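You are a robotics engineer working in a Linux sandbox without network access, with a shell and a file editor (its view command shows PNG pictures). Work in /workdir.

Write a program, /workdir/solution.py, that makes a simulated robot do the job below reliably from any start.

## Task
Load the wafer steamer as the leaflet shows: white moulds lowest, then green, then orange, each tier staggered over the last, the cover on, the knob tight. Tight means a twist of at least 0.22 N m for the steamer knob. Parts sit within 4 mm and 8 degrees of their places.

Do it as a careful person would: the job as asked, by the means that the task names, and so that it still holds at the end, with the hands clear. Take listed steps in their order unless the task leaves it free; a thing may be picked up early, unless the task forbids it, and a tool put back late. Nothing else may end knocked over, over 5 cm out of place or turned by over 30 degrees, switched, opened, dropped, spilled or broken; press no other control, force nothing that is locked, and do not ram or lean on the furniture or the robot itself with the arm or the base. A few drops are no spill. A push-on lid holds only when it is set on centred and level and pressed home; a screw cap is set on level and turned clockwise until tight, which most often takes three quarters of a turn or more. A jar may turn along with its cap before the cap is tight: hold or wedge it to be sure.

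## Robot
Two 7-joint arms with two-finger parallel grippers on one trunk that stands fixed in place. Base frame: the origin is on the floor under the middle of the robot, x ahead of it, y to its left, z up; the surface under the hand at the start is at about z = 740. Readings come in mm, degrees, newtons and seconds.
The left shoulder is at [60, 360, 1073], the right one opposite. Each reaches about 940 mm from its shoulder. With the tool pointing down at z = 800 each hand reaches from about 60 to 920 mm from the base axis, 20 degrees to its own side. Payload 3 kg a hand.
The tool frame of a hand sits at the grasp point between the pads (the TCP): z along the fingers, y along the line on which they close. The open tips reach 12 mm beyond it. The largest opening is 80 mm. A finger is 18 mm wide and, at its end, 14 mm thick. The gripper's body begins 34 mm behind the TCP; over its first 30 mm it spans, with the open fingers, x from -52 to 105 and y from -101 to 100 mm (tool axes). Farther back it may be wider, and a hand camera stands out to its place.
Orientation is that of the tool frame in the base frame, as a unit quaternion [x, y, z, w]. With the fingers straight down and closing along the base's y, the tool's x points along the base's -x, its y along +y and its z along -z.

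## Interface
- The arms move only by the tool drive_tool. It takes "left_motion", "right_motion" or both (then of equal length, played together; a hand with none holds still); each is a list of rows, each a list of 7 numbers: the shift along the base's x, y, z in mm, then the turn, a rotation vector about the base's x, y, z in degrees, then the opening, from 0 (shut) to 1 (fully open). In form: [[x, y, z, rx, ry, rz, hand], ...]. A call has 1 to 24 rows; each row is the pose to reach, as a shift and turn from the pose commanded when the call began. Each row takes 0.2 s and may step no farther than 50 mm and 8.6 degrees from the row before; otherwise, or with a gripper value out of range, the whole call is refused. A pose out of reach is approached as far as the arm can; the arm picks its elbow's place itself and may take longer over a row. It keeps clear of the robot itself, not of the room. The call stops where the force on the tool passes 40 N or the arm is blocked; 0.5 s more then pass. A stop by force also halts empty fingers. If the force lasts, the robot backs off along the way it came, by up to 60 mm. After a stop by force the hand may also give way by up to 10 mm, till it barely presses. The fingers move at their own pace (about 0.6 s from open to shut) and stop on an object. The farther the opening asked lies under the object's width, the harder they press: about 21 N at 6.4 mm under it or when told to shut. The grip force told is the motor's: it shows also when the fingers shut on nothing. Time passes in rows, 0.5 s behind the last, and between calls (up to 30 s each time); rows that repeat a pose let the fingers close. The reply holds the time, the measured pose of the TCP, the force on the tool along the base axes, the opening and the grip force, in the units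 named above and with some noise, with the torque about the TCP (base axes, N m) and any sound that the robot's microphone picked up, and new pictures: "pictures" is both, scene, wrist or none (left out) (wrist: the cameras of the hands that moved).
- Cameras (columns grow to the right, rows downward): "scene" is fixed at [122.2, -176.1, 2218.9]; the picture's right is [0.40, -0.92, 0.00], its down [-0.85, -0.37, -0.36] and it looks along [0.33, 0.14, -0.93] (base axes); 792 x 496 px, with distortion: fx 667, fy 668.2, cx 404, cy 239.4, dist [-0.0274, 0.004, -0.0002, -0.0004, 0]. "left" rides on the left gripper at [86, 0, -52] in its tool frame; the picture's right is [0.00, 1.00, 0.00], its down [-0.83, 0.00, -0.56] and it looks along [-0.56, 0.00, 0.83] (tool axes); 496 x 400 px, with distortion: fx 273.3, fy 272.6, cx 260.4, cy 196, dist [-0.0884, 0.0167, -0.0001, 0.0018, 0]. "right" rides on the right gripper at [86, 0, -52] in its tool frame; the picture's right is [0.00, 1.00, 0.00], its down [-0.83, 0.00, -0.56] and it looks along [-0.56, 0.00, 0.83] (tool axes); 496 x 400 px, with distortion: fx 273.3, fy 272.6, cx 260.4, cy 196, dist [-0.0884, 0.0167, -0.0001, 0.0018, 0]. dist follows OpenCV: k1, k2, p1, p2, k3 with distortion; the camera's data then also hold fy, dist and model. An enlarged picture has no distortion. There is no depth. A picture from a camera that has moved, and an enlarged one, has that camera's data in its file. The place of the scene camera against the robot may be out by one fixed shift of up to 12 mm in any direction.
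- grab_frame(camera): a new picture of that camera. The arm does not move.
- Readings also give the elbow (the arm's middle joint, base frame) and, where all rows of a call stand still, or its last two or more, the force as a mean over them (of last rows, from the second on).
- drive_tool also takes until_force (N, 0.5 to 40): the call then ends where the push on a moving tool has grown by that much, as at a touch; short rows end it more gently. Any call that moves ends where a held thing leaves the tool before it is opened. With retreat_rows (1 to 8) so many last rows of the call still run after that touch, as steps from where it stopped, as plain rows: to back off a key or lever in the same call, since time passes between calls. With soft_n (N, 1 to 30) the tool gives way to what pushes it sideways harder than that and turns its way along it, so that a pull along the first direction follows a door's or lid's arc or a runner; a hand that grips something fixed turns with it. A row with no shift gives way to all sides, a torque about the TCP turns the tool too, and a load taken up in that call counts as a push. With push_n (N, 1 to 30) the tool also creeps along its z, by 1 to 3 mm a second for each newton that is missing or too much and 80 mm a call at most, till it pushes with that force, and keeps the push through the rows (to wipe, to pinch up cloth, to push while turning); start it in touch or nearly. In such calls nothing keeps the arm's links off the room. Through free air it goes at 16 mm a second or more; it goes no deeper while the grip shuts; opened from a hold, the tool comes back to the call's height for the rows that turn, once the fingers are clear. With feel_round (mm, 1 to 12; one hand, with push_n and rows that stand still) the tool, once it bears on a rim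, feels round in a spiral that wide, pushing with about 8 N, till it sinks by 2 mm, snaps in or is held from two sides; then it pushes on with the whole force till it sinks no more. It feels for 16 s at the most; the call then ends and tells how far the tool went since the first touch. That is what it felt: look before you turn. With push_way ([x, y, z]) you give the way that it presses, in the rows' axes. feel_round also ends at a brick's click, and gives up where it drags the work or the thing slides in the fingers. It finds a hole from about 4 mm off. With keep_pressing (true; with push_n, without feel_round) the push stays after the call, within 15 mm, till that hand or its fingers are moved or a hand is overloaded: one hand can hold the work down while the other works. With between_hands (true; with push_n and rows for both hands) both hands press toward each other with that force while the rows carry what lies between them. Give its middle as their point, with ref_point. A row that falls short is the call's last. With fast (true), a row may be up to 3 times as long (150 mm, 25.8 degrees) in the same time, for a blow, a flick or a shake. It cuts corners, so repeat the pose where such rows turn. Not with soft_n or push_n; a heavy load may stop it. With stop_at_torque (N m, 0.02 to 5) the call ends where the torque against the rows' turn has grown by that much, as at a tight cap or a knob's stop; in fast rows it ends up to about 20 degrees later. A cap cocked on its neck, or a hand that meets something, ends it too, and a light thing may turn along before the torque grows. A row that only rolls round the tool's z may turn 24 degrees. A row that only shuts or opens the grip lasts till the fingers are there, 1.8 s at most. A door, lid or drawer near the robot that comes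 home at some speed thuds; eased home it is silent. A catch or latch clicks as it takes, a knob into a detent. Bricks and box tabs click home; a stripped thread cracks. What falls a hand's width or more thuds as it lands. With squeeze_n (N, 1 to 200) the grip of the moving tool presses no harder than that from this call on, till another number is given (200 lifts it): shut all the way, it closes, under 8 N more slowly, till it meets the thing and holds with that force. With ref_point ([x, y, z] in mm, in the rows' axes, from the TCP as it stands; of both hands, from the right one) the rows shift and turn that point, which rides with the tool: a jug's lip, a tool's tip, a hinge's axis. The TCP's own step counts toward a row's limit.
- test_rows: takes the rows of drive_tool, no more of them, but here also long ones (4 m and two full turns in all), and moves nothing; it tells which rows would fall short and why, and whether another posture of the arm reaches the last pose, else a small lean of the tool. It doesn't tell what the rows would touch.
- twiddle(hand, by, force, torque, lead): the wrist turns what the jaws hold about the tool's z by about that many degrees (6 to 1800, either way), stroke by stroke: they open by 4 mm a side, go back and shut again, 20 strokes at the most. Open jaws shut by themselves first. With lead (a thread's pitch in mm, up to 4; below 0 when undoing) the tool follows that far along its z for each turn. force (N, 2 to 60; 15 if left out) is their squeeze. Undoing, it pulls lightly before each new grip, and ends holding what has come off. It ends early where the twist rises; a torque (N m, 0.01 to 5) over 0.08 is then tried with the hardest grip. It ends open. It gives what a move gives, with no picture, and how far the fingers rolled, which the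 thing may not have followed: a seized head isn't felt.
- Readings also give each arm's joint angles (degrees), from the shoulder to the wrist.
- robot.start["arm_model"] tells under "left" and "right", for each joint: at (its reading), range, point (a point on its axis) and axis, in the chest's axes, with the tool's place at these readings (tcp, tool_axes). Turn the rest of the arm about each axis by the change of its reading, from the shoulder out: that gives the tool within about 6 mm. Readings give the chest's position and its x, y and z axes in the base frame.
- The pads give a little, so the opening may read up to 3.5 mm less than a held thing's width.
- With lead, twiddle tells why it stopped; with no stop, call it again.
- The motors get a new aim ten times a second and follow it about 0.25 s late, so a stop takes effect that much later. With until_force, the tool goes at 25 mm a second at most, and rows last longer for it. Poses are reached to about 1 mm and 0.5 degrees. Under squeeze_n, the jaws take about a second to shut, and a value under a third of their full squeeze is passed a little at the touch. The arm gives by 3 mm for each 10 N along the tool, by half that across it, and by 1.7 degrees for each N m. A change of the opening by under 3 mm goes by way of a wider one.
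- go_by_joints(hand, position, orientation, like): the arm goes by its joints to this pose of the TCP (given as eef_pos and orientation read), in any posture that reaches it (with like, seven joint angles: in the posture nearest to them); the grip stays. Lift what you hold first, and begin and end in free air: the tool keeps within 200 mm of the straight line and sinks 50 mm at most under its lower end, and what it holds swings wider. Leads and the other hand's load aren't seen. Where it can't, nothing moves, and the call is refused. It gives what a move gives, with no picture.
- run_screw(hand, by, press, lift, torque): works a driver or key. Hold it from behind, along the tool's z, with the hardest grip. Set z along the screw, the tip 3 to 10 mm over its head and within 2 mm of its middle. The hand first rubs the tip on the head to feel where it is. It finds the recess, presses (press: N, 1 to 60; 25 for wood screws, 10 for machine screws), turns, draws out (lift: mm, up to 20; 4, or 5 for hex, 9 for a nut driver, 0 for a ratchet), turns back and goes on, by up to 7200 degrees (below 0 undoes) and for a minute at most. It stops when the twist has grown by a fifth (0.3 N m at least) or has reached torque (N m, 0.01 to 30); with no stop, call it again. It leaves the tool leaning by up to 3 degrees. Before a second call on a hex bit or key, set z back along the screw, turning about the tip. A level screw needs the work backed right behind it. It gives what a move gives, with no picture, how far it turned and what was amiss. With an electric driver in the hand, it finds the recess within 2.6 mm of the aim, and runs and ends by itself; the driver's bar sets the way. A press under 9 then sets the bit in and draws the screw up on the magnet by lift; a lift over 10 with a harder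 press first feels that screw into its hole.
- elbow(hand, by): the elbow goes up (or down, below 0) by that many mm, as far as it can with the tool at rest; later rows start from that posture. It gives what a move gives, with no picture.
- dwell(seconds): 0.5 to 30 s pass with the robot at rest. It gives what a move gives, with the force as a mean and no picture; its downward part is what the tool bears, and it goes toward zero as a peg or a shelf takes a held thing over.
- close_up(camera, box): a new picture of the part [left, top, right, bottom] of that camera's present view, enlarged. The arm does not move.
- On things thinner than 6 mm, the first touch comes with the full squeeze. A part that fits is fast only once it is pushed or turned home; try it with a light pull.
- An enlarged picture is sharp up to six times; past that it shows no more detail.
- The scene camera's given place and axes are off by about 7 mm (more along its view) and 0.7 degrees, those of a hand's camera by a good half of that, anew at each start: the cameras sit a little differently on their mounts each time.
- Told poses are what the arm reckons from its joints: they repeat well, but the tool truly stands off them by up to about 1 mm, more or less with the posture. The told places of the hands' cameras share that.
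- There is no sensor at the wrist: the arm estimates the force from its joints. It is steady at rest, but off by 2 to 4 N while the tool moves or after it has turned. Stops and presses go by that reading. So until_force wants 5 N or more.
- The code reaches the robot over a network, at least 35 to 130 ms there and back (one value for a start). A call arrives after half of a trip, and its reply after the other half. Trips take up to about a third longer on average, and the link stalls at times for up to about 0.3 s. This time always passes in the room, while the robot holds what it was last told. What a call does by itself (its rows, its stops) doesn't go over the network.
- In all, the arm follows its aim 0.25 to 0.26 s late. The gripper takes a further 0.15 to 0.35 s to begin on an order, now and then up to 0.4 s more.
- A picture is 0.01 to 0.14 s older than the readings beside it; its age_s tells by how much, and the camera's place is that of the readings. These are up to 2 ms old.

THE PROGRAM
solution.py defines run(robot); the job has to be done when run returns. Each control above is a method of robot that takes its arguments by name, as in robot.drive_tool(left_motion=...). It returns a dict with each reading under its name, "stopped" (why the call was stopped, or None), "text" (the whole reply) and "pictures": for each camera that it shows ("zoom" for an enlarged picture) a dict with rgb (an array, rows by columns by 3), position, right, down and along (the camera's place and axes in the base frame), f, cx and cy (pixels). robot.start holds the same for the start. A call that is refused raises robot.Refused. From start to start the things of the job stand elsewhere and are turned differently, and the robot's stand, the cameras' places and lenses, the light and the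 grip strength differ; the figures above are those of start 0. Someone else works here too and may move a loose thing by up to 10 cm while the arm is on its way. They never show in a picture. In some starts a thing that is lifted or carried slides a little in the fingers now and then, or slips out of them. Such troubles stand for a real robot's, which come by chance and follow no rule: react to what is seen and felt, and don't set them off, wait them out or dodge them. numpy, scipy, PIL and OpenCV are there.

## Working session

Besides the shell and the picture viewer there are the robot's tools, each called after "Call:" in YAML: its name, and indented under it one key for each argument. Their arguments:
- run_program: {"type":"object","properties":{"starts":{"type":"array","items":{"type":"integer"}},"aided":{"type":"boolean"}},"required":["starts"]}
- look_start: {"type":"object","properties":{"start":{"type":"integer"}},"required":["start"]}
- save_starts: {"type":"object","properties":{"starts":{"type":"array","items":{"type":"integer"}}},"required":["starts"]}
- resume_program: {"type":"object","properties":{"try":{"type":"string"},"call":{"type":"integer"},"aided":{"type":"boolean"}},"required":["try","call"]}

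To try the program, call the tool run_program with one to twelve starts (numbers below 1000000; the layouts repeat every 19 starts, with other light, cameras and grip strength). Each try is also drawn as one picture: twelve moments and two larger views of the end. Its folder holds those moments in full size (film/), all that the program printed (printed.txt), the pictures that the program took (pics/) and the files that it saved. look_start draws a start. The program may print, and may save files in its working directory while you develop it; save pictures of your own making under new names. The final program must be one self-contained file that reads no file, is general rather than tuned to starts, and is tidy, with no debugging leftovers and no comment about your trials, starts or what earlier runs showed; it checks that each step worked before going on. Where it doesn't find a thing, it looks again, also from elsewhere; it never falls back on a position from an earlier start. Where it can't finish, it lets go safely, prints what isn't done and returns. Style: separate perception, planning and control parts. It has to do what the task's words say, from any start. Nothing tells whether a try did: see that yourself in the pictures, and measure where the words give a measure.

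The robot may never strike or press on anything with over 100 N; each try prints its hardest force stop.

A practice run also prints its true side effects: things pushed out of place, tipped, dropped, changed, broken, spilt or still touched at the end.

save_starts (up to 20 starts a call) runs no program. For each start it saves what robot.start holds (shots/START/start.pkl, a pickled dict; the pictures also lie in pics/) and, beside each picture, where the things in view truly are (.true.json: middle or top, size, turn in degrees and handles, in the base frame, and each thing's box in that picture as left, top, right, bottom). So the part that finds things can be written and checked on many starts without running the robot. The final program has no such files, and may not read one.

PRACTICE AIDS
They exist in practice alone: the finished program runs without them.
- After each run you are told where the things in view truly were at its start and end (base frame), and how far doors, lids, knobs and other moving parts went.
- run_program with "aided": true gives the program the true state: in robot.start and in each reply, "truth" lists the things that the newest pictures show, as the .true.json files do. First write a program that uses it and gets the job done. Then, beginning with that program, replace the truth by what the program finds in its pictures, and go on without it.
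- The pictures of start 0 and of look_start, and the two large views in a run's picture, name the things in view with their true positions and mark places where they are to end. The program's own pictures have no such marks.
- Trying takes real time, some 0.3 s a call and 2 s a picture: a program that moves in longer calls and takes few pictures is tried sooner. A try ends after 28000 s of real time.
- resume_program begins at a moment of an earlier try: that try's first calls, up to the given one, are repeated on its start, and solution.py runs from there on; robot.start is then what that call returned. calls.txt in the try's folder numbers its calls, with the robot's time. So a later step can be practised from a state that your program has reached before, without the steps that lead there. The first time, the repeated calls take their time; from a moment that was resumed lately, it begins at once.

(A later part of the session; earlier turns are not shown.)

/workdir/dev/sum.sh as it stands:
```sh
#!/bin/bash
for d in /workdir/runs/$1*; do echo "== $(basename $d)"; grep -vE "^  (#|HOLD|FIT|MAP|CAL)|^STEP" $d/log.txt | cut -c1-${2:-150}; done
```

Call:
run_program:
  starts: [401,402,403,404,405,406,408,412,413,414,415,417]
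  aided: true

```text
start 401: the program ran to its end; ended at 825 s after 347 calls; force stops 0; side effects: none; picture: runs/036_start401/film.png
truly, at the start (base frame, mm): steamer foot middle [605.0, 150.0, 810.0], turned -90.0 degrees; steamer leaf middle [484.0, 329.0, 756.0], turned -82.0 degrees; white sago mould middle [448.0, 106.0, 749.0], turned -115.0 degrees; white sago mould middle [679.0, -192.0, 749.0], turned 78.0 degrees; white sago mould middle [474.0, -148.0, 749.0], turned -93.0 degrees; steamer leaf middle [671.0, 346.0, 756.0], turned -45.0 degrees; green sago mould middle [499.0, -245.0, 749.0], turned 98.0 degrees; green sago mould middle [731.0, 114.0, 749.0], turned 57.0 degrees; green sago mould middle [396.0, -249.0, 749.0], turned -134.0 degrees; steamer leaf middle [606.0, 611.0, 756.0], turned -28.0 degrees; orange sago mould middle [493.0, 6.0, 749.0], turned 16.0 degrees; orange sago mould middle [746.0, -277.0, 749.0], turned -63.0 degrees; orange sago mould middle [529.0, -330.0, 749.0], turned 90.0 degrees; drip cover middle [666.0, -45.0, 751.0], turned -87.0 degrees; steamer knob middle [461.0, 200.0, 750.0], turned -129.0 degrees; leaflet middle [914.0, 147.0, 873.0], turned -98.0 degrees
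truly, at the end (base frame, mm): steamer foot middle [606.0, 150.0, 810.0], turned -91.0 degrees; steamer leaf middle [594.0, 150.0, 806.0], turned -90.0 degrees; white sago mould middle [583.0, 194.0, 770.0], turned -76.0 degrees; white sago mould middle [580.0, 108.0, 770.0], turned -163.0 degrees; white sago mould middle [657.0, 148.0, 770.0], turned -94.0 degrees; steamer leaf middle [600.0, 139.0, 774.0], turned -32.0 degrees; green sago mould middle [632.0, 107.0, 802.0], turned 96.0 degrees; green sago mould middle [632.0, 193.0, 802.0], turned 57.0 degrees; green sago mould middle [557.0, 150.0, 802.0], turned -134.0 degrees; steamer leaf middle [600.0, 140.0, 838.0], turned -31.0 degrees; orange sago mould middle [581.0, 108.0, 834.0], turned -85.0 degrees; drip cover middle [606.0, 150.0, 859.0], turned -90.0 degrees; steamer knob middle [606.0, 150.0, 880.0], turned -165.0 degrees

start 402: the program ran to its end; ended at 1190 s after 519 calls; force stops 0; side effects: none; picture: runs/036_start402/film.png
truly, at the start (base frame, mm): steamer foot middle [805.0, 136.0, 810.0], turned 13.0 degrees; steamer leaf middle [598.0, 310.0, 756.0], turned -85.0 degrees; white sago mould middle [521.0, 23.0, 749.0], turned -172.0 degrees; white sago mould middle [545.0, -376.0, 749.0], turned -179.0 degrees; white sago mould middle [671.0, -256.0, 749.0], turned 17.0 degrees; steamer leaf middle [796.0, 369.0, 756.0], turned 86.0 degrees; green sago mould middle [548.0, -90.0, 749.0], turned 64.0 degrees; green sago mould middle [613.0, 0.0, 749.0], turned -5.0 degrees; green sago mould middle [824.0, -281.0, 749.0], turned 144.0 degrees; steamer leaf middle [812.0, 632.0, 756.0], turned -62.0 degrees; orange sago mould middle [608.0, -175.0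, 749.0], turned 8.0 degrees; orange sago mould middle [574.0, -253.0, 749.0], turned -79.0 degrees; orange sago mould middle [630.0, -82.0, 749.0], turned 179.0 degrees; drip cover middle [778.0, -56.0, 751.0], turned -90.0 degrees; steamer knob middle [683.0, 147.0, 750.0], turned 120.0 degrees
truly, at the end (base frame, mm): steamer foot middle [796.0, 224.0, 810.0], turned 5.0 degrees; steamer leaf middle [785.0, 229.0, 806.0], turned -114.0 degrees; white sago mould middle [755.0, 195.0, 770.0], turned -82.0 degrees; white sago mould middle [791.0, 273.0, 770.0], turned -142.0 degrees; steamer leaf middle [807.0, 219.0, 774.0], turned 66.0 degrees; green sago mould middle [751.0, 245.0, 802.0], turned 57.0 degrees; steamer leaf middle [786.0, 217.0, 838.0], turned -54.0 degrees; orange sago mould middle [791.0, 274.0, 834.0], turned -158.0 degrees; drip cover middle [796.0, 224.0, 859.0], turned -127.0 degrees; steamer knob middle [796.0, 224.0, 880.0], turned 81.0 degrees

start 403: the program did not end by itself; ended at 97 s after 38 calls; force stops 0; side effects: none; picture: runs/036_start403/film.png
truly, at the start (base frame, mm): steamer foot middle [666.0, 103.0, 810.0], turned -94.0 degrees; steamer leaf middle [538.0, 318.0, 756.0], turned 1.0 degrees; white sago mould middle [538.0, 38.0, 749.0], turned 63.0 degrees; white sago mould middle [567.0, -196.0, 749.0], turned -104.0 degrees; white sago mould middle [476.0, -213.0, 749.0], turned 73.0 degrees; steamer leaf middle [742.0, 317.0, 756.0], turned -56.0 degrees; green sago mould middle [494.0, -95.0, 749.0], turned -96.0 degrees; green sago mould middle [572.0, -62.0, 749.0], turned -167.0 degrees; green sago mould middle [766.0, -307.0, 749.0], turned -164.0 degrees; steamer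 leaf middle [562.0, 541.0, 756.0], turned 117.0 degrees; orange sago mould middle [545.0, -380.0, 749.0], turned -142.0 degrees; orange sago mould middle [655.0, -279.0, 749.0], turned 30.0 degrees; orange sago mould middle [662.0, -373.0, 749.0], turned -62.0 degrees; drip cover middle [735.0, -77.0, 751.0], turned -87.0 degrees; steamer knob middle [498.0, 175.0, 750.0], turned 11.0 degrees
truly, at the end (base frame, mm): steamer foot middle [666.0, 103.0, 810.0], turned -94.0 degrees; steamer leaf middle [538.0, 318.0, 756.0], turned 1.0 degrees; white sago mould middle [538.0, 38.0, 749.0], turned 63.0 degrees; white sago mould middle [567.0, -196.0, 749.0], turned -104.0 degrees; white sago mould middle [476.0, -213.0, 749.0], turned 73.0 degrees; steamer leaf middle [742.0, 317.0, 756.0], turned -56.0 degrees; green sago mould middle [494.0, -95.0, 749.0], turned -96.0 degrees; green sago mould middle [572.0, -62.0, 749.0], turned -167.0 degrees; green sago mould middle [766.0, -307.0, 749.0], turned -164.0 degrees; steamer leaf middle [562.0, 541.0, 756.0], turned 117.0 degrees; orange sago mould middle [545.0, -380.0, 749.0], turned -142.0 degrees; orange sago mould middle [655.0, -279.0, 749.0], turned 30.0 degrees; orange sago mould middle [662.0, -373.0, 749.0], turned -62.0 degrees; drip cover middle [735.0, -77.0, 751.0], turned -87.0 degrees; steamer knob middle [498.0, 175.0, 750.0], turned 11.0 degrees

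start 404: the program ran to its end; ended at 985 s after 399 calls; force stops 0; side effects: none; picture: runs/036_start404/film.png
truly, at the start (base frame, mm): steamer foot middle [553.0, 90.0, 810.0], turned -2.0 degrees; steamer leaf middle [445.0, 322.0, 756.0], turned -92.0 degrees; white sago mould middle [372.0, -49.0, 749.0], turned -89.0 degrees; white sago mould middle [692.0, -252.0, 749.0], turned -151.0 degrees; white sago mould middle [391.0, -162.0, 749.0], turned -37.0 degrees; steamer leaf middle [657.0, 292.0, 756.0], turned -49.0 degrees; green sago mould middle [480.0, -180.0, 749.0], turned -148.0 degrees; green sago mould middle [508.0, -55.0, 749.0], turned 4.0 degrees; green sago mould middle [605.0, -253.0, 749.0], turned -87.0 degrees; steamer leaf middle [602.0, 530.0, 756.0], turned -39.0 degrees; orange sago mould middle [471.0, -299.0, 749.0], turned -139.0 degrees; orange sago mould middle [379.0, -363.0, 749.0], turned -99.0 degrees; orange sago mould middle [593.0, -389.0, 749.0], turned -41.0 degrees; drip cover middle [662.0, -92.0, 751.0], turned -85.0 degrees; steamer knob middle [444.0, 137.0, 750.0], turned -176.0 degrees; leaflet middle [885.0, 128.0, 873.0], turned -90.0 degrees
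truly, at the end (base frame, mm): steamer foot middle [552.0, 88.0, 810.0], turned -5.0 degrees; steamer leaf middle [542.0, 95.0, 774.0], turned -125.0 degrees; white sago mould middle [547.0, 37.0, 770.0], turned -92.0 degrees; white sago mould middle [511.0, 117.0, 770.0], turned -47.0 degrees; white sago mould middle [597.0, 108.0, 770.0], turned -40.0 degrees; steamer leaf middle [541.0, 83.0, 806.0], turned -65.0 degrees; green sago mould middle [556.0, 138.0, 802.0], turned -140.0 degrees; green sago mould middle [507.0, 67.0, 802.0], turned 2.0 degrees; green sago mould middle [594.0, 59.0, 802.0], turned -90.0 degrees; steamer leaf middle [551.0, 75.0, 838.0], turned -5.0 degrees; orange sago mould middle [511.0, 117.0, 834.0], turned 101.0 degrees; orange sago mould middle [547.0, 38.0, 834.0], turned -2.0 degrees; orange sago mould middle [597.0, 108.0, 834.0], turned -20.0 degrees; drip cover middle [552.0, 88.0, 859.0], turned -87.0 degrees; steamer knob middle [552.0, 88.0, 880.0], turned 163.0 degrees

start 405: the program ran to its end; ended at 951 s after 389 calls; force stops 0; side effects: none; picture: runs/036_start405/film.png
truly, at the start (base frame, mm): steamer foot middle [601.0, 40.0, 810.0], turned -109.0 degrees; steamer leaf middle [453.0, 256.0, 756.0], turned -136.0 degrees; white sago mould middle [446.0, -127.0, 749.0], turned 105.0 degrees; white sago mould middle [630.0, -303.0, 749.0], turned 30.0 degrees; white sago mould middle [532.0, -104.0, 749.0], turned 169.0 degrees; steamer leaf middle [677.0, 257.0, 756.0], turned -57.0 degrees; green sago mould middle [458.0, -2.0, 749.0], turned -16.0 degrees; green sago mould middle [472.0, -242.0, 749.0], turned 117.0 degrees; green sago mould middle [454.0, -440.0, 749.0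], turned -110.0 degrees; steamer leaf middle [550.0, 473.0, 756.0], turned 178.0 degrees; orange sago mould middle [768.0, 28.0, 749.0], turned 91.0 degrees; orange sago mould middle [476.0, -354.0, 749.0], turned 115.0 degrees; orange sago mould middle [671.0, -433.0, 749.0], turned -3.0 degrees; drip cover middle [686.0, -162.0, 751.0], turned -93.0 degrees; steamer knob middle [435.0, 72.0, 750.0], turned -141.0 degrees; leaflet middle [939.0, 49.0, 873.0], turned -84.0 degrees
truly, at the end (base frame, mm): steamer foot middle [601.0, 40.0, 810.0], turned -110.0 degrees; steamer leaf middle [589.0, 44.0, 806.0], turned -110.0 degrees; white sago mould middle [593.0, 89.0, 770.0], turned 145.0 degrees; white sago mould middle [562.0, 8.0, 770.0], turned -172.0 degrees; white sago mould middle [648.0, 22.0, 770.0], turned 168.0 degrees; steamer leaf middle [591.0, 32.0, 774.0], turned -51.0 degrees; green sago mould middle [640.0, 73.0, 802.0], turned -7.0 degrees; green sago mould middle [554.0, 57.0, 802.0], turned 116.0 degrees; green sago mould middle [610.0, -9.0, 802.0], turned -111.0 degrees; steamer leaf middle [599.0, 52.0, 838.0], turned -169.0 degrees; orange sago mould middle [564.0, 7.0, 834.0], turned 130.0 degrees; orange sago mould middle [649.0, 23.0, 834.0], turned 114.0 degrees; orange sago mould middle [592.0, 89.0, 834.0], turned -4.0 degrees; drip cover middle [601.0, 40.0, 859.0], turned -94.0 degrees; steamer knob middle [601.0, 40.0, 880.0], turned -175.0 degrees

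start 406: the program ran to its end; ended at 815 s after 342 calls; force stops 0; side effects: none; picture: runs/036_start406/film.png
truly, at the start (base frame, mm): steamer foot middle [658.0, 108.0, 810.0], turned 1.0 degrees; steamer leaf middle [458.0, 314.0, 756.0], turned -90.0 degrees; white sago mould middle [449.0, 167.0, 749.0], turned -63.0 degrees; white sago mould middle [522.0, -407.0, 749.0], turned 54.0 degrees; white sago mould middle [464.0, -252.0, 749.0], turned -96.0 degrees; steamer leaf middle [671.0, 296.0, 756.0], turned -45.0 degrees; green sago mould middle [800.0, -312.0, 749.0], turned -6.0 degrees; green sago mould middle [517.0, 44.0, 749.0], turned 32.0 degrees; green sago mould middle [545.0, -113.0, 749.0], turned 81.0 degrees; steamer leaf middle [576.0, 549.0, 756.0], turned -68.0 degrees; orange sago mould middle [449.0, -51.0, 749.0], turned -174.0 degrees; orange sago mould middle [437.0, -389.0, 749.0], turned -9.0 degrees; orange sago mould middle [579.0, -306.0, 749.0], turned -106.0 degrees; drip cover middle [717.0, -73.0, 751.0], turned -92.0 degrees; steamer knob middle [445.0, 71.0, 750.0], turned 99.0 degrees
truly, at the end (base frame, mm): steamer foot middle [659.0, 110.0, 810.0], turned -2.0 degrees; steamer leaf middle [649.0, 116.0, 806.0], turned -122.0 degrees; white sago mould middle [662.0, 159.0, 770.0], turned -6.0 degrees; white sago mould middle [615.0, 87.0, 770.0], turned -139.0 degrees; white sago mould middle [702.0, 83.0, 770.0], turned -99.0 degrees; steamer leaf middle [648.0, 104.0, 774.0], turned -62.0 degrees; green sago mould middle [617.0, 136.0, 802.0], turned -10.0 degrees; green sago mould middle [658.0, 59.0, 802.0], turned -12.0 degrees; green sago mould middle [703.0, 133.0,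 802.0], turned 78.0 degrees; steamer leaf middle [648.0, 104.0, 838.0], turned -62.0 degrees; orange sago mould middle [661.0, 159.0, 834.0], turned -107.0 degrees; orange sago mould middle [702.0, 84.0, 834.0], turned -63.0 degrees; orange sago mould middle [616.0, 87.0, 834.0], turned -99.0 degrees; drip cover middle [660.0, 110.0, 859.0], turned -95.0 degrees; steamer knob middle [659.0, 110.0, 880.0], turned 63.0 degrees

start 408: the program ran to its end; ended at 1023 s after 427 calls; force stops 0; side effects: none; picture: runs/036_start408/film.png
truly, at the start (base frame, mm): steamer foot middle [763.0, 121.0, 810.0], turned -91.0 degrees; steamer leaf middle [639.0, 321.0, 756.0], turned -83.0 degrees; white sago mould middle [678.0, -24.0, 749.0], turned -36.0 degrees; white sago mould middle [573.0, -333.0, 749.0], turned 105.0 degrees; white sago mould middle [674.0, -191.0, 749.0], turned -7.0 degrees; steamer leaf middle [827.0, 317.0, 756.0], turned 3.0 degrees; green sago mould middle [633.0, 128.0, 749.0], turned 38.0 degrees; green sago mould middle [914.0, -245.0, 749.0], turned -166.0 degrees; green sago mould middle [764.0, -275.0, 749.0], turned -104.0 degrees; steamer leaf middle [751.0, 521.0, 756.0], turned 82.0 degrees; orange sago mould middle [654.0, -115.0, 749.0], turned 4.0 degrees; orange sago mould middle [657.0, -274.0, 749.0], turned 52.0 degrees; orange sago mould middle [815.0, -386.0, 749.0], turned 109.0 degrees; drip cover middle [854.0, -75.0, 751.0], turned -91.0 degrees; steamer knob middle [900.0, 155.0, 750.0], turned 99.0 degrees
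truly, at the end (base frame, mm): steamer foot middle [764.0, 120.0, 810.0], turned -92.0 degrees; steamer leaf middle [758.0, 109.0, 774.0], turned -32.0 degrees; white sago mould middle [815.0, 118.0, 770.0], turned -37.0 degrees; white sago mould middle [737.0, 78.0, 770.0], turned -66.0 degrees; white sago mould middle [741.0, 163.0, 770.0], turned -29.0 degrees; steamer leaf middle [758.0, 110.0, 838.0], turned -32.0 degrees; green sago mould middle [792.0, 162.0, 802.0], turned 37.0 degrees; green sago mould middle [714.0, 122.0, 802.0], turned -5.0 degrees; steamer leaf middle [770.0, 109.0, 806.0], turned 28.0 degrees; drip cover middle [764.0, 120.0, 859.0], turned -82.0 degrees; steamer knob middle [764.0, 120.0, 880.0], turned 168.0 degrees

start 412: the program ran to its end; ended at 985 s after 365 calls; force stops 0; side effects: none; picture: runs/036_start412/film.png
truly, at the start (base frame, mm): steamer foot middle [776.0, 38.0, 810.0], turned -175.0 degrees; steamer leaf middle [539.0, 246.0, 756.0], turned -83.0 degrees; white sago mould middle [526.0, -54.0, 749.0], turned -82.0 degrees; white sago mould middle [486.0, -416.0, 749.0], turned -170.0 degrees; white sago mould middle [480.0, -300.0, 749.0], turned -99.0 degrees; steamer leaf middle [733.0, 281.0, 756.0], turned -39.0 degrees; green sago mould middle [547.0, -170.0, 749.0], turned 124.0 degrees; green sago mould middle [663.0, -303.0, 749.0], turned 67.0 degrees; green sago mould middle [639.0, -485.0, 749.0], turned -15.0 degrees; steamer leaf middle [725.0, 499.0, 756.0], turned -81.0 degrees; orange sago mould middle [577.0, -298.0, 749.0], turned 6.0 degrees; orange sago mould middle [851.0, -305.0, 749.0], turned -126.0 degrees; orange sago mould middle [631.0, -384.0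, 749.0], turned -7.0 degrees; drip cover middle [707.0, -164.0, 751.0], turned -90.0 degrees; steamer knob middle [612.0, 20.0, 750.0], turned 151.0 degrees; leaflet middle [975.0, 60.0, 873.0], turned -87.0 degrees
truly, at the end (base frame, mm): steamer foot middle [733.0, 57.0, 810.0], turned 178.0 degrees; steamer leaf middle [722.0, 64.0, 806.0], turned -123.0 degrees; white sago mould middle [774.0, 30.0, 770.0], turned -89.0 degrees; white sago mould middle [687.0, 34.0, 770.0], turned 3.0 degrees; white sago mould middle [735.0, 108.0, 770.0], turned -86.0 degrees; steamer leaf middle [721.0, 52.0, 774.0], turned -63.0 degrees; green sago mould middle [777.0, 80.0, 802.0], turned 117.0 degrees; green sago mould middle [689.0, 84.0, 802.0], turned 51.0 degrees; green sago mould middle [730.0, 6.0, 802.0], turned -21.0 degrees; steamer leaf middle [743.0, 51.0, 838.0], turned 58.0 degrees; orange sago mould middle [734.0, 106.0, 834.0], turned -41.0 degrees; orange sago mould middle [690.0, 34.0, 834.0], turned -133.0 degrees; drip cover middle [732.0, 57.0, 859.0], turned -117.0 degrees; steamer knob middle [733.0, 57.0, 880.0], turned 107.0 degrees

start 413: the program ran to its end; ended at 869 s after 364 calls; force stops 0; side effects: none; picture: runs/036_start413/film.png
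truly, at the start (base frame, mm): steamer foot middle [740.0, 90.0, 810.0], turned 94.0 degrees; steamer leaf middle [536.0, 272.0, 756.0], turned -86.0 degrees; white sago mould middle [495.0, 102.0, 749.0], turned 83.0 degrees; white sago mould middle [508.0, -167.0, 749.0], turned -83.0 degrees; white sago mould middle [682.0, -399.0, 749.0], turned 110.0 degrees; steamer leaf middle [721.0, 296.0, 756.0], turned -45.0 degrees; green sago mould middle [524.0, -64.0, 749.0], turned 136.0 degrees; green sago mould middle [852.0, -256.0, 749.0], turned 41.0 degrees; green sago mould middle [711.0, -245.0, 749.0], turned 159.0 degrees; steamer leaf middle [638.0, 539.0, 756.0], turned -95.0 degrees; orange sago mould middle [588.0, -150.0, 749.0], turned -103.0 degrees; orange sago mould middle [473.0, -280.0, 749.0], turned -169.0 degrees; orange sago mould middle [565.0, -279.0, 749.0], turned 23.0 degrees; drip cover middle [734.0, -104.0, 751.0], turned -89.0 degrees; steamer knob middle [621.0, 57.0, 750.0], turned -76.0 degrees
truly, at the end (base frame, mm): steamer foot middle [740.0, 90.0, 810.0], turned 91.0 degrees; steamer leaf middle [734.0, 79.0, 774.0], turned -30.0 degrees; white sago mould middle [715.0, 132.0, 770.0], turned 154.0 degrees; white sago mould middle [790.0, 90.0, 770.0], turned -123.0 degrees; white sago mould middle [715.0, 46.0, 770.0], turned -93.0 degrees; green sago mould middle [765.0, 132.0, 802.0], turned 133.0 degrees; green sago mould middle [690.0, 89.0, 802.0], turned -145.0 degrees; steamer leaf middle [728.0, 89.0, 806.0], turned -89.0 degrees; drip cover middle [740.0, 89.0, 859.0], turned -31.0 degrees; steamer knob middle [740.0, 90.0, 880.0], turned -116.0 degrees

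start 414: the program ran to its end; ended at 927 s after 408 calls; force stops 0; side effects: none; picture: runs/036_start414/film.png
truly, at the start (base frame, mm): steamer foot middle [589.0, 90.0, 810.0], turned -94.0 degrees; steamer leaf middle [453.0, 308.0, 756.0], turned -128.0 degrees; white sago mould middle [363.0, 0.0, 749.0], turned -139.0 degrees; white sago mould middle [436.0, -288.0, 749.0], turned 176.0 degrees; white sago mould middle [399.0, -136.0, 749.0], turned -6.0 degrees; steamer leaf middle [680.0, 314.0, 756.0], turned -7.0 degrees; green sago mould middle [528.0, -295.0, 749.0], turned 85.0 degrees; green sago mould middle [490.0, -56.0, 749.0], turned 33.0 degrees; green sago mould middle [498.0, -165.0, 749.0], turned 160.0 degrees; steamer leaf middle [516.0, 524.0, 756.0], turned -14.0 degrees; orange sago mould middle [680.0, -269.0, 749.0], turned 111.0 degrees; orange sago mould middle [360.0, -214.0, 749.0], turned -104.0 degrees; orange sago mould middle [553.0, -399.0, 749.0], turned 145.0 degrees; drip cover middle [656.0, -113.0, 751.0], turned -95.0 degrees; steamer knob middle [375.0, 121.0, 750.0], turned -63.0 degrees
truly, at the end (base frame, mm): steamer foot middle [589.0, 92.0, 810.0], turned -100.0 degrees; steamer leaf middle [585.0, 103.0, 774.0], turned -159.0 degrees; white sago mould middle [571.0, 139.0, 770.0], turned -133.0 degrees; white sago mould middle [558.0, 53.0, 770.0], turned -121.0 degrees; white sago mould middle [639.0, 82.0, 770.0], turned 9.0 degrees; steamer leaf middle [594.0, 80.0, 806.0], turned 21.0 degrees; green sago mould middle [607.0, 45.0, 802.0], turned -170.0 degrees; green sago mould middle [540.0, 100.0, 802.0], turned 28.0 degrees; green sago mould middle [621.0, 130.0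, 802.0], turned 155.0 degrees; steamer leaf middle [581.0, 82.0, 838.0], turned -39.0 degrees; orange sago mould middle [557.0, 53.0, 834.0], turned 126.0 degrees; orange sago mould middle [571.0, 138.0, 834.0], turned -108.0 degrees; drip cover middle [589.0, 92.0, 859.0], turned -104.0 degrees; steamer knob middle [589.0, 92.0, 880.0], turned -100.0 degrees

start 415: the program ran to its end; ended at 857 s after 365 calls; force stops 0; side effects: none; picture: runs/036_start415/film.png
truly, at the start (base frame, mm): steamer foot middle [563.0, 119.0, 810.0], turned -93.0 degrees; steamer leaf middle [452.0, 336.0, 756.0], turned -94.0 degrees; white sago mould middle [367.0, -1.0, 749.0], turned -23.0 degrees; white sago mould middle [380.0, -82.0, 749.0], turned -167.0 degrees; white sago mould middle [358.0, 148.0, 749.0], turned 100.0 degrees; steamer leaf middle [652.0, 346.0, 756.0], turned 79.0 degrees; green sago mould middle [449.0, 151.0, 749.0], turned -3.0 degrees; green sago mould middle [473.0, -61.0, 749.0], turned -64.0 degrees; green sago mould middle [660.0, -210.0, 749.0], turned 77.0 degrees; steamer leaf middle [608.0, 616.0, 756.0], turned -171.0 degrees; orange sago mould middle [484.0, -210.0, 749.0], turned 55.0 degrees; orange sago mould middle [393.0, -275.0, 749.0], turned -62.0 degrees; orange sago mould middle [647.0, -314.0, 749.0], turned -141.0 degrees; drip cover middle [624.0, -75.0, 751.0], turned -90.0 degrees; steamer knob middle [703.0, 72.0, 750.0], turned -90.0 degrees
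truly, at the end (base frame, mm): steamer foot middle [563.0, 119.0, 810.0], turned -97.0 degrees; steamer leaf middle [551.0, 120.0, 806.0], turned -97.0 degrees; white sago mould middle [533.0, 78.0, 770.0], turned -27.0 degrees; white sago mould middle [613.0, 112.0, 770.0], turned -161.0 degrees; white sago mould middle [543.0, 165.0, 770.0], turned 126.0 degrees; steamer leaf middle [575.0, 117.0, 774.0], turned 83.0 degrees; green sago mould middle [514.0, 126.0, 802.0], turned 3.0 degrees; green sago mould middle [594.0, 158.0, 802.0], turned -38.0 degrees; green sago mould middle [582.0, 72.0, 802.0], turned 72.0 degrees; drip cover middle [564.0, 119.0, 859.0], turned -95.0 degrees; steamer knob middle [563.0, 119.0, 880.0], turned -130.0 degrees

start 417: the program ran to its end; ended at 880 s after 383 calls; force stops 0; side effects: none; picture: runs/036_start417/film.png
truly, at the start (base frame, mm): steamer foot middle [632.0, 25.0, 810.0], turned -87.0 degrees; steamer leaf middle [538.0, 248.0, 756.0], turned -80.0 degrees; white sago mould middle [776.0, 95.0, 749.0], turned 45.0 degrees; white sago mould middle [601.0, -217.0, 749.0], turned 100.0 degrees; white sago mould middle [501.0, -272.0, 749.0], turned -79.0 degrees; steamer leaf middle [734.0, 264.0, 756.0], turned -36.0 degrees; green sago mould middle [476.0, -62.0, 749.0], turned 6.0 degrees; green sago mould middle [604.0, -128.0, 749.0], turned -85.0 degrees; green sago mould middle [692.0, -372.0, 749.0], turned -110.0 degrees; steamer leaf middle [630.0, 475.0, 756.0], turned 169.0 degrees; orange sago mould middle [638.0, -468.0, 749.0], turned 27.0 degrees; orange sago mould middle [502.0, -424.0, 749.0], turned -118.0 degrees; orange sago mould middle [577.0, -340.0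, 749.0], turned -83.0 degrees; drip cover middle [755.0, -179.0, 751.0], turned -86.0 degrees; steamer knob middle [490.0, 34.0, 750.0], turned -32.0 degrees
truly, at the end (base frame, mm): steamer foot middle [630.0, 27.0, 810.0], turned -92.0 degrees; steamer leaf middle [618.0, 27.0, 806.0], turned -92.0 degrees; white sago mould middle [680.0, 25.0, 770.0], turned 140.0 degrees; white sago mould middle [607.0, 71.0, 770.0], turned 145.0 degrees; white sago mould middle [603.0, -16.0, 770.0], turned -44.0 degrees; steamer leaf middle [623.0, 16.0, 774.0], turned -32.0 degrees; green sago mould middle [579.0, 28.0, 802.0], turned -41.0 degrees; green sago mould middle [657.0, 68.0, 802.0], turned -80.0 degrees; green sago mould middle [653.0, -18.0, 802.0], turned -148.0 degrees; steamer leaf middle [624.0, 38.0, 838.0], turned -152.0 degrees; orange sago mould middle [606.0, 72.0, 834.0], turned 20.0 degrees; orange sago mould middle [680.0, 25.0, 834.0], turned -110.0 degrees; orange sago mould middle [604.0, -15.0, 834.0], turned -158.0 degrees; drip cover middle [629.0, 27.0, 859.0], turned -90.0 degrees; steamer knob middle [630.0, 27.0, 880.0], turned -70.0 degrees
```

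```bash
cd /workdir && ls runs/036_start403 && cat runs/036_start403/log.txt | tail -20; echo ---; cat runs/036_start403/printed.txt | tail; echo ---; tail -15 runs/036_start403/calls.txt | cut -c1-250
```

```text
calls.txt
film
film.png
fits
log.txt
pics
printed.txt
solution.py
state0.pkl
  #19 picture 9 drive_tool
  #20 64.0 r [539.5,-470.5,1049.8] F[-0.1,0.8,-1.3] Tz-0.07 w80.0/0.1 q[-2,-8,-10,131,-2,57,-12]  
  #21 65.9 l [399.6,470.1,1049.1] F[-2.9,-0.9,-2.0] Tz0.17 w80.0/0.1 q[-6,-34,-12,154,-7,59,-12]  
  #22 picture 10 drive_tool
  #23 69.5 l [619.9,439.1,1029.3] F[-3.2,-1.7,-2.6] Tz0.05 w80.0/0.1 q[0,6,-8,118,1,57,-9]  
  #24 picture 11 drive_tool
  #25 73.7 l [620.3,109.6,1030.6] F[-2.8,-1.1,-0.8] Tz0.05 w80.0/0.0 q[18,13,6,107,-2,60,25]  
  #26 picture 12 drive_tool
  #27 77.4 l [419.6,110.3,1050.5] F[-2.0,-0.5,1.1] Tz0.02 w80.0/0.2 q[23,-18,11,141,4,57,32]  
  #28 picture 13 drive_tool
  #29 81.5 l [510.1,298.6,929.7] F[-2.7,-1.7,-2.1] Tz-0.09 w80.0/0.1 q[6,-3,2,145,0,37,68]  
  #30 picture 14 drive_tool
  #31 84.3 l [527.3,329.1,930.1] F[1.1,-1.2,-0.1] Tz-0.12 w80.0/0.0 q[-2,10,-4,128,32,69,35]  
  #32 picture 15 drive_tool
  #33 89.4 l [504.9,355.5,930.6] F[0.0,-1.7,-2.1] Tz0.33 w80.0/0.0 q[2,-4,-2,147,0,37,-50]  
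  #34 picture 16 drive_tool
  #35 93.5 l [527.4,329.3,929.4] F[-2.8,-1.5,0.6] Tz0.39 w80.0/0.2 q[5,-2,4,148,-74,35,-57]  
  #36 picture 17 drive_tool
  #37 96.7 l [557.4,346.5,929.8] F[-2.2,-2.3,-1.0] Tz0.32 w80.0/0.0 q[3,4,-1,137,1,39,-149]  
  #38 picture 18 drive_tool
---
---
24 70.2 s drive_tool
25 73.7 s drive_tool
26 74.5 s drive_tool
27 77.4 s drive_tool
28 78.1 s drive_tool
29 81.5 s drive_tool
30 82.3 s drive_tool
31 84.3 s drive_tool
32 85.1 s drive_tool
33 89.4 s drive_tool
34 90.1 s drive_tool
35 93.5 s drive_tool
36 94.3 s drive_tool
37 96.7 s drive_tool
38 97.4 s drive_tool
```

```bash
cd /workdir && dev/sum.sh 036 200
```

```text
== 036_start401
  TWIST 0.28
  TWIST 0.38
The knob went 23 degrees past the cover; its last twist read 0.38 N m.
END after call 346 real 1541
== 036_start402
leaf 1: the leaf left the fingers
  PERCHED 32 leaf 24s [(None, [587.0, 260.0, 733.0], [1.0, 0.0]), (None, [615.0, 318.0, 749.0], [-0.0, -6.0])] explained 7
  FALLEN 34 1s [587.39 260.1  732.65] -> [587.68 263.97 731.94] lean 6.9 sup 0.21 vis 1.00
  FALLEN 36 1s [615.39 317.84 748.58] -> [614.2  316.4  742.89] lean 23.9 sup 0.28 vis 1.00
white mould 2: the mould left the fingers
  PERCHED 50 mould 7s [('orange', [614.0, -182.0, 754.0], [-10.0, -3.0]), ('orange', [581.0, -257.0, 753.0], [-15.0, -1.0]), ('orange', [581.0, -258.0, 755.0], [-23.0, -1.0])] explained 31
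white mould 3: the mould left the fingers
  PERCHED 60 mould 7s [('orange', [571.0, -262.0, 755.0], [-5.0, 3.0]), ('orange', [567.0, -261.0, 759.0], [-0.0, 10.0]), ('orange', [567.0, -261.0, 760.0], [-1.0, 11.0])] explained 10
green mould 1: the mould left the fingers
  PERCHED 77 mould 7s [] explained 0
green mould 3: the mould left the fingers
  PERCHED 92 mould 6s [('orange', [624.0, -74.0, 754.0], [5.0, 7.0]), ('orange', [603.0, -156.0, 760.0], [12.0, 8.0]), ('orange', [599.0, -149.0, 769.0], [11.0, 12.0])] explained 20
orange mould 2: the mould left the fingers
  PERCHED 112 mould 5s [('orange', [664.0, -60.0, 743.0], [-11.0, 4.0]), ('orange', [663.0, -56.0, 739.0], [2.0, 3.0]), ('orange', [666.0, -56.0, 739.0], [10.0, 1.0])] explained 0
  FALLEN 114 1s [663.56 -59.87 743.23] -> [664.63 -58.35 739.44] lean 0.4 sup 0.99 vis 1.00
  TWIST 0.37
  TWIST 0.27
The knob went 22 degrees past the cover; its last twist read 0.27 N m.
END after call 517 real 1923
== 036_start403
== 036_start404
white mould 2: the mould left the fingers
  PERCHED 36 mould 5s [('green', [617.0, -253.0, 763.0], [4.0, -14.0]), ('green', [611.0, -251.0, 752.0], [9.0, -19.0]), ('green', [602.0, -254.0, 732.0], [7.0, -24.0])] explained 10
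leaf 3: the leaf left the fingers
  PERCHED 73 leaf 30s [] explained 0
orange mould 3: the mould left the fingers
  PERCHED 93 mould 6s [('white', [561.0, 29.0, 735.0], [-11.0, -12.0])] explained 0
  TWIST 0.27
  TWIST 0.34
The knob went 22 degrees past the cover; its last twist read 0.34 N m.
END after call 398 real 1728
== 036_start405
white mould 2: the mould is no longer where it was
leaf 2: the leaf is not seen in its place
  PERCHED 51 leaf 29s [(None, [602.0, 41.0, 791.0], [-0.0, -0.0]), (None, [602.0, 41.0, 791.0], [-0.0, -0.0]), (None, [602.0, 41.0, 791.0], [-0.0, -0.0])] explained 0
  FALLEN 53 1s [601.65  40.76 790.75] -> [601.82  40.77 791.13] lean 0.2 sup 0.96 vis 0.98
  TWIST 0.33
  TWIST 0.38
The knob went 20 degrees past the cover; its last twist read 0.38 N m.
END after call 388 real 1712
== 036_start406
  TWIST 0.24
  TWIST 0.36
The knob went 22 degrees past the cover; its last twist read 0.36 N m.
END after call 341 real 1529
== 036_start408
leaf 2: the leaf is not seen in its place
  PERCHED 51 leaf 26s [(None, [763.0, 121.0, 789.0], [-0.0, 0.0]), (None, [763.0, 121.0, 789.0], [-0.0, 0.0]), (None, [763.0, 121.0, 789.0], [-0.0, 0.0])] explained 2
  FALLEN 53 1s [762.79 120.92 789.13] -> [762.86 120.7  789.59] lean 0.2 sup 0.92 vis 1.00
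  TWIST 0.38
  TWIST 0.32
The knob went 17 degrees past the cover; its last twist read 0.32 N m.
END after call 425 real 1744
== 036_start412
  TWIST 0.41
  TWIST 0.14
The knob went 23 degrees past the cover; its last twist read 0.14 N m.
END after call 364 real 1812
== 036_start413
white mould 1: the mould left the fingers
  PERCHED 31 mould 6s [('green', [527.0, -76.0, 762.0], [-5.0, -16.0]), ('green', [527.0, -72.0, 754.0], [-4.0, -14.0]), ('orange', [471.0, -270.0, 761.0], [3.0, 19.0])] explained 33
  TWIST 0.33
  TWIST 0.37
The knob went 20 degrees past the cover; its last twist read 0.37 N m.
END after call 363 real 1553
== 036_start414
leaf 2: the leaf left the fingers
  PERCHED 47 leaf 28s [(None, [656.0, 259.0, 739.0], [-0.0, 0.0]), (None, [656.0, 259.0, 739.0], [-0.0, 0.0]), (None, [656.0, 259.0, 739.0], [-0.0, 0.0])] explained 0
  FALLEN 49 1s [656.11 258.79 739.13] -> [656.38 258.94 739.53] lean 0.1 sup 1.00 vis 1.00
leaf 2: the fingers met something above the leaf
cover: the cover left the fingers
  PERCHED 100 cover 8s [(None, [585.0, 92.0, 798.0], [42.0, -5.0]), (None, [585.0, 108.0, 768.0], [18.0, 11.0]), (None, [585.0, 108.0, 769.0], [18.0, 10.0])] explained 0
  FALLEN 102 1s [585.33  92.25 797.9 ] -> [586.86  92.78 791.73] lean 53.0 sup 0.22 vis 0.97
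  FALLEN 104 1s [585.08 108.11 768.37] -> [583.06 107.92 765.73] lean 32.9 sup 0.21 vis 0.99
  FALLEN 106 1s [593.63  92.72 798.13] -> [595.37  92.25 795.76] lean 26.7 sup 0.21 vis 0.97
  TWIST 0.36
  TWIST 0.55
The knob went 21 degrees past the cover; its last twist read 0.55 N m.
END after call 407 real 1657
== 036_start415
leaf 1: the fingers missed the leaf
  TWIST 0.36
  TWIST 0.31
The knob went 22 degrees past the cover; its last twist read 0.31 N m.
END after call 363 real 1536
== 036_start417
green mould 3: the mould left the fingers
  PERCHED 61 mould 6s [('green', [667.0, -209.0, 741.0], [-6.0, -15.0]), ('green', [667.0, -209.0, 742.0], [-6.0, -14.0]), ('green', [667.0, -209.0, 742.0], [-6.0, -14.0])] explained 0
  FALLEN 63 1s [ 667.44 -209.02  741.43] -> [ 667.1  -204.96  745.01] lean 8.4 sup 0.95 vis 1.00
orange mould 3: the mould left the fingers
  PERCHED 89 mould 0s [] explained 0
  TWIST 0.38
  TWIST 0.34
The knob went 19 degrees past the cover; its last twist read 0.34 N m.
END after call 382 real 1635
```

```bash
cd /workdir && wc -l src/*.py && cat src/0_head.py && cat dev/cal4.py && cat dev/all.py && free -m
```

```text
  238 src/0_head.py
  547 src/1_perception.py
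  508 src/2_planning.py
  739 src/3_control.py
 2032 total
"""Load the wafer steamer: three staggered tiers of moulds, the cover, the knob.

Lengths are in mm, angles in degrees, forces in N. A part's own frame has its origin
in the middle of its underside, with z up.
"""
import contextlib
import copy
import itertools
from dataclasses import dataclass, field, replace

import cv2
import numpy as np
from scipy import ndimage
from scipy.optimize import least_squares
from scipy.spatial.transform import Rotation

# =====================================================================================
# Geometry of the parts and of the hand
# =====================================================================================

NOMINAL_TABLE_Z = 740.0
TIER_COLOURS = ("white", "green", "orange")
UP = np.array([0.0, 0.0, 1.0])

COLLAR_TOP, HEX_TOP, ROD_TOP = 18.0, 110.0, 140.0
HEX_RADIUS, THREAD_RADIUS, TIP_RADIUS, THREAD_PITCH = 5.75, 4.0, 3.0, 1.25
SEAT_DISTANCE, LOBE_RADIUS, PLATE_TOP, SEAT_RING_TOP = 50.0, 33.0, 3.0, 7.0
TIER_HEIGHT, HUB_RADIUS, BORE_RADIUS = 32.0, 12.0, 6.1
COVER_SEAT, KNOB_SEAT, KNOB_START = 108.0, 130.0, 137.5     # heights of their undersides
FILLING_RADIUS, FILLING_TOP = 22.8, 17.3
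TIGHT_TWIST = 0.22                                          # N m


def about_z(angle):
    return Rotation.from_rotvec(np.multiply.outer(angle, UP), degrees=True).as_matrix()


def about_y(angle):
    return Rotation.from_rotvec(np.multiply.outer(angle, [0.0, 1.0, 0.0]), degrees=True).as_matrix()


def heading(angle):
    """Level unit vector(s) at this angle from the x axis."""
    angle = np.radians(angle)
    return np.stack([np.cos(angle), np.sin(angle), np.zeros_like(angle)], axis=-1)


def bearing(vector):
    return float(np.degrees(np.arctan2(vector[1], vector[0])))


def wrap(angle, period=360.0):
    return (angle + period / 2) % period - period / 2


def level_distance(a, b):
    return np.linalg.norm(np.asarray(a)[..., :2] - np.asarray(b)[..., :2], axis=-1)


def at_height(point, z):
    return np.array([point[0], point[1], z], float)


def circle(radius, z, count=48, centre=(0, 0, 0), arc=(0, 360), hole=False):
    """An outline: rows of a point and of the direction that leads off the material."""
    out = heading(arc[0] + (np.arange(count) + 0.5) * (arc[1] - arc[0]) / count)
    return np.hstack([centre + radius * out + z * UP, -out if hole else out])


def hexagon(radius, z, hole=False):
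    """Outline of a hexagon with a corner on the x axis."""
    side = np.repeat(np.arange(6) * 60.0, 6)
    share = np.tile(np.linspace(0.1, 0.9, 6), 6)[:, None]
    points = radius * ((1 - share) * heading(side) + share * heading(side + 60)) + z * UP
    return np.hstack([points, heading(side + (210 if hole else 30))])


def knob_outline(z):
    angle = np.arange(0.0, 360.0, 5.0)
    radius = 16.8 + 1.2 * np.cos(np.radians(6 * angle))
    lean = np.degrees(np.arctan2(7.2 * np.sin(np.radians(6 * angle)), radius))
    return np.hstack([radius[:, None] * heading(angle) + z * UP, heading(angle + lean)])


def lobe_outline(angle, filled=False):
    centre = SEAT_DISTANCE * heading(angle)
    if filled:
        return circle(LOBE_RADIUS, PLATE_TOP, 28, centre, (angle - 82, angle + 82))
    holes = [circle(2.8, PLATE_TOP, 8, centre + 14 * heading(angle + 30 + 60 * k), hole=True) for k in range(6)]
    return np.vstack([circle(LOBE_RADIUS, PLATE_TOP, 40, centre, (angle - 130, angle + 130)), *holes])


def cylinder(radius, bottom, top, centre=(0, 0, 0)):
    """Points on the side and the top of an upright cylinder."""
    step = min(radius, 10.0)
    rings = [(radius, z) for z in np.arange(top, bottom - 0.1, -step)] + [(radius, bottom)]
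    rings += [(r, top) for r in np.arange(radius - 14, 0, -14)]
    return np.vstack([circle(r, z, max(8, int(0.7 * r)), centre)[:, :3] for r, z in rings])


@dataclass(frozen=True, eq=False)
class Kind:
    """The shape of one kind of part, and where the pads take it."""
    name: str
    radius: float
    height: float
    disc: tuple             # radius and height of the circle by which it is spotted
    outline: np.ndarray     # edges that stand out against the table
    solids: tuple
    symmetry: float = 0.0   # the turn that leaves it the same; 0 if it is round
    grip_height: float = 0.0
    grip_width: float = 0.0
    opening: float = 0.0


LOBES = (0.0, 120.0, 240.0)
FOOT = Kind("foot", 68.0, ROD_TOP, (66.0, 5.0), circle(66.0, 5.0, 72),
            (cylinder(68, 0, 5), cylinder(HEX_RADIUS, 5, HEX_TOP), cylinder(THREAD_RADIUS, HEX_TOP, ROD_TOP)),
            symmetry=60.0, grip_height=50.0, grip_width=10.0, opening=40.0)
LEAF = Kind("leaf", 83.0, TIER_HEIGHT, (LOBE_RADIUS, PLATE_TOP),
            np.vstack([lobe_outline(a) for a in LOBES] + [hexagon(BORE_RADIUS, TIER_HEIGHT, hole=True)]),
            (cylinder(HUB_RADIUS, 0, TIER_HEIGHT),
             *(cylinder(LOBE_RADIUS, 0, SEAT_RING_TOP, SEAT_DISTANCE * heading(a)) for a in LOBES)),
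            symmetry=120.0, grip_height=23.5, grip_width=24.0, opening=46.0)
MOULD = Kind("mould", 26.5, 18.0, (26.5, 18.0), circle(26.5, 18.0), (cylinder(26.5, 0, 18),),
             grip_height=16.0, grip_width=53.0, opening=68.0)
COVER = Kind("cover", 86.0, 22.0, (85.0, 3.5),
             np.vstack([circle(85.0, 3.5, 72), circle(4.5, 21.3, 16, hole=True)]),
             (cylinder(86, 0, 4), cylinder(55, 4, 7), cylinder(13, 7, 22)),
             grip_height=20.0, grip_width=26.0, opening=48.0)
KNOB = Kind("knob", 18.0, 20.0, (16.8, 20.0), knob_outline(20.0), (cylinder(18, 0, 20),),
            symmetry=60.0, grip_height=13.0, grip_width=32.0, opening=52.0)

PAD_CENTRE = np.array([0.0, 0.0, 3.0])
CAMERA_MOUNT = np.array([86.0, 0.0, -52.0])
CAMERA_AXIS = np.array([-0.562, 0.0, 0.827])
FULL_OPENING = 80.0

# Boxes in the tool frame, each as its x, y and z range.
HAND_BOXES = np.array([
    [(-21, 21), (-104, 104), (-130, -34)],      # body
    [(-26, 26), (-60, 60), (-112, -62)],
    [(-32, 32), (-32, 32), (-112, -88)],        # flange
    [(-52, -20), (-26, 26), (-84, -44)],        # box on the back
    [(28, 58), (-6, 6), (-100, -76)],           # camera bar
    [(58, 85), (-6, 6), (-88, -66)],
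    [(76, 113), (-14, 14), (-82, -46)],         # camera
    [(-45, 45), (-45, 45), (-260, -110)],       # wrist
    [(0, 85), (0, 90), (-160, -110)],
], float)


def finger_boxes(opening):
    half = opening / 2
    return np.array([box for sign in (-1, 1) for box in (
        [(-9, 9), sorted((sign * half, sign * (half + 14))), (-8, 12)],
        [(-11, 11), sorted((sign * (half + 6), sign * (half + 27))), (-36, -8)])], float)


@dataclass(eq=False)
class Part:
    """A part and where it was seen."""
    kind: Kind
    position: np.ndarray
    yaw: float = 0.0
    tints: list = field(default_factory=list)
    lean: tuple = (0.0, 0.0, 0.0)       # a rotation vector, for a part that has fallen onto something

    @property
    def perched(self):
        return any(self.lean)

    @property
    def rotation(self):
        return Rotation.from_rotvec(self.lean, degrees=True).as_matrix() @ about_z(self.yaw)

    @property
    def colour(self):
        return colour_name(self.tints) if self.tints else None

    @property
    def colour_in_doubt(self):
        return all(weight < 0.01 for _, _, weight in self.tints)

    @property
    def top(self):
        return self.position + self.kind.height * self.rotation[:, 2]

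    @property
    def upright_position(self):
        """Where the part would stand if it were swung upright about its grip."""
        return self.position + self.kind.grip_height * (self.rotation[:, 2] - UP)

    @property
    def lobes(self):
        return self.position + SEAT_DISTANCE * heading(self.yaw + np.array(LOBES))

    @property
    def solids(self):
        return [self.position + solid @ self.rotation.T for solid in self.kind.solids]

    def is_at(self, position, yaw=None):
        turn = 0.0 if yaw is None else wrap(self.yaw - yaw, self.kind.symmetry)
        return (level_distance(self.position, position) < 3 and abs(self.position[2] - position[2]) < 3
                and np.linalg.norm(self.lean) < 4 and abs(turn) < 8)


@dataclass(frozen=True, eq=False)
class ToolPose:
    """A pose of the tool with the closing line level.

    At yaw 0 the camera is on the robot's side; the yaw is not wrapped, so that it tells
    which way round the wrist has turned. A positive tilt raises the camera's side.
    """
    position: np.ndarray
    yaw: float = 0.0
    tilt: float = 0.0

    @property
    def rotation(self):
        return tool_rotation(self.yaw, self.tilt)

    def shifted(self, by):
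        return replace(self, position=self.position + by)

    def raised(self, by):
        return self.shifted(by * UP)


def tool_rotation(yaw, tilt):
    return about_z(yaw) @ about_y(tilt) @ np.diag([-1.0, 1.0, -1.0])


def pose_with(tool_point, at, yaw, tilt):
    """The pose that brings a point of the tool frame to a place."""
    return ToolPose(at - tool_rotation(yaw, tilt) @ tool_point, yaw, tilt)


import os
os.environ['OMP_NUM_THREADS']=os.environ['OPENBLAS_NUM_THREADS']='1'
exec(open('/workdir/dev/all.py').read())
from multiprocessing import Pool
cv2.setNumThreads(1)
def go(run):
    t=time.process_time(); out=run
    for side in('left','right'):
        r,v=recal(run,side); out+=f' {r[0].round(1)} {r[1]:.1f} d{sum(x.dazzled for x in v)}' if r else ' NONE'
    return out+f' {time.process_time()-t:.0f}s'
with Pool() as p:
    for o in p.imap(go,[os.path.basename(d) for a in sys.argv[1:] for d in sorted(glob.glob(f'runs/{a}*'))]): print(' '.join(o.split()),flush=True)
import glob
exec(''.join(open(f).read() for f in sorted(glob.glob('/workdir/src/*.py')))+open('/workdir/dev/lib.py').read())
               total        used        free      shared  buff/cache   available
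Mem:            3984         373        3175          13         675        3611
Swap:              0           0           0
```

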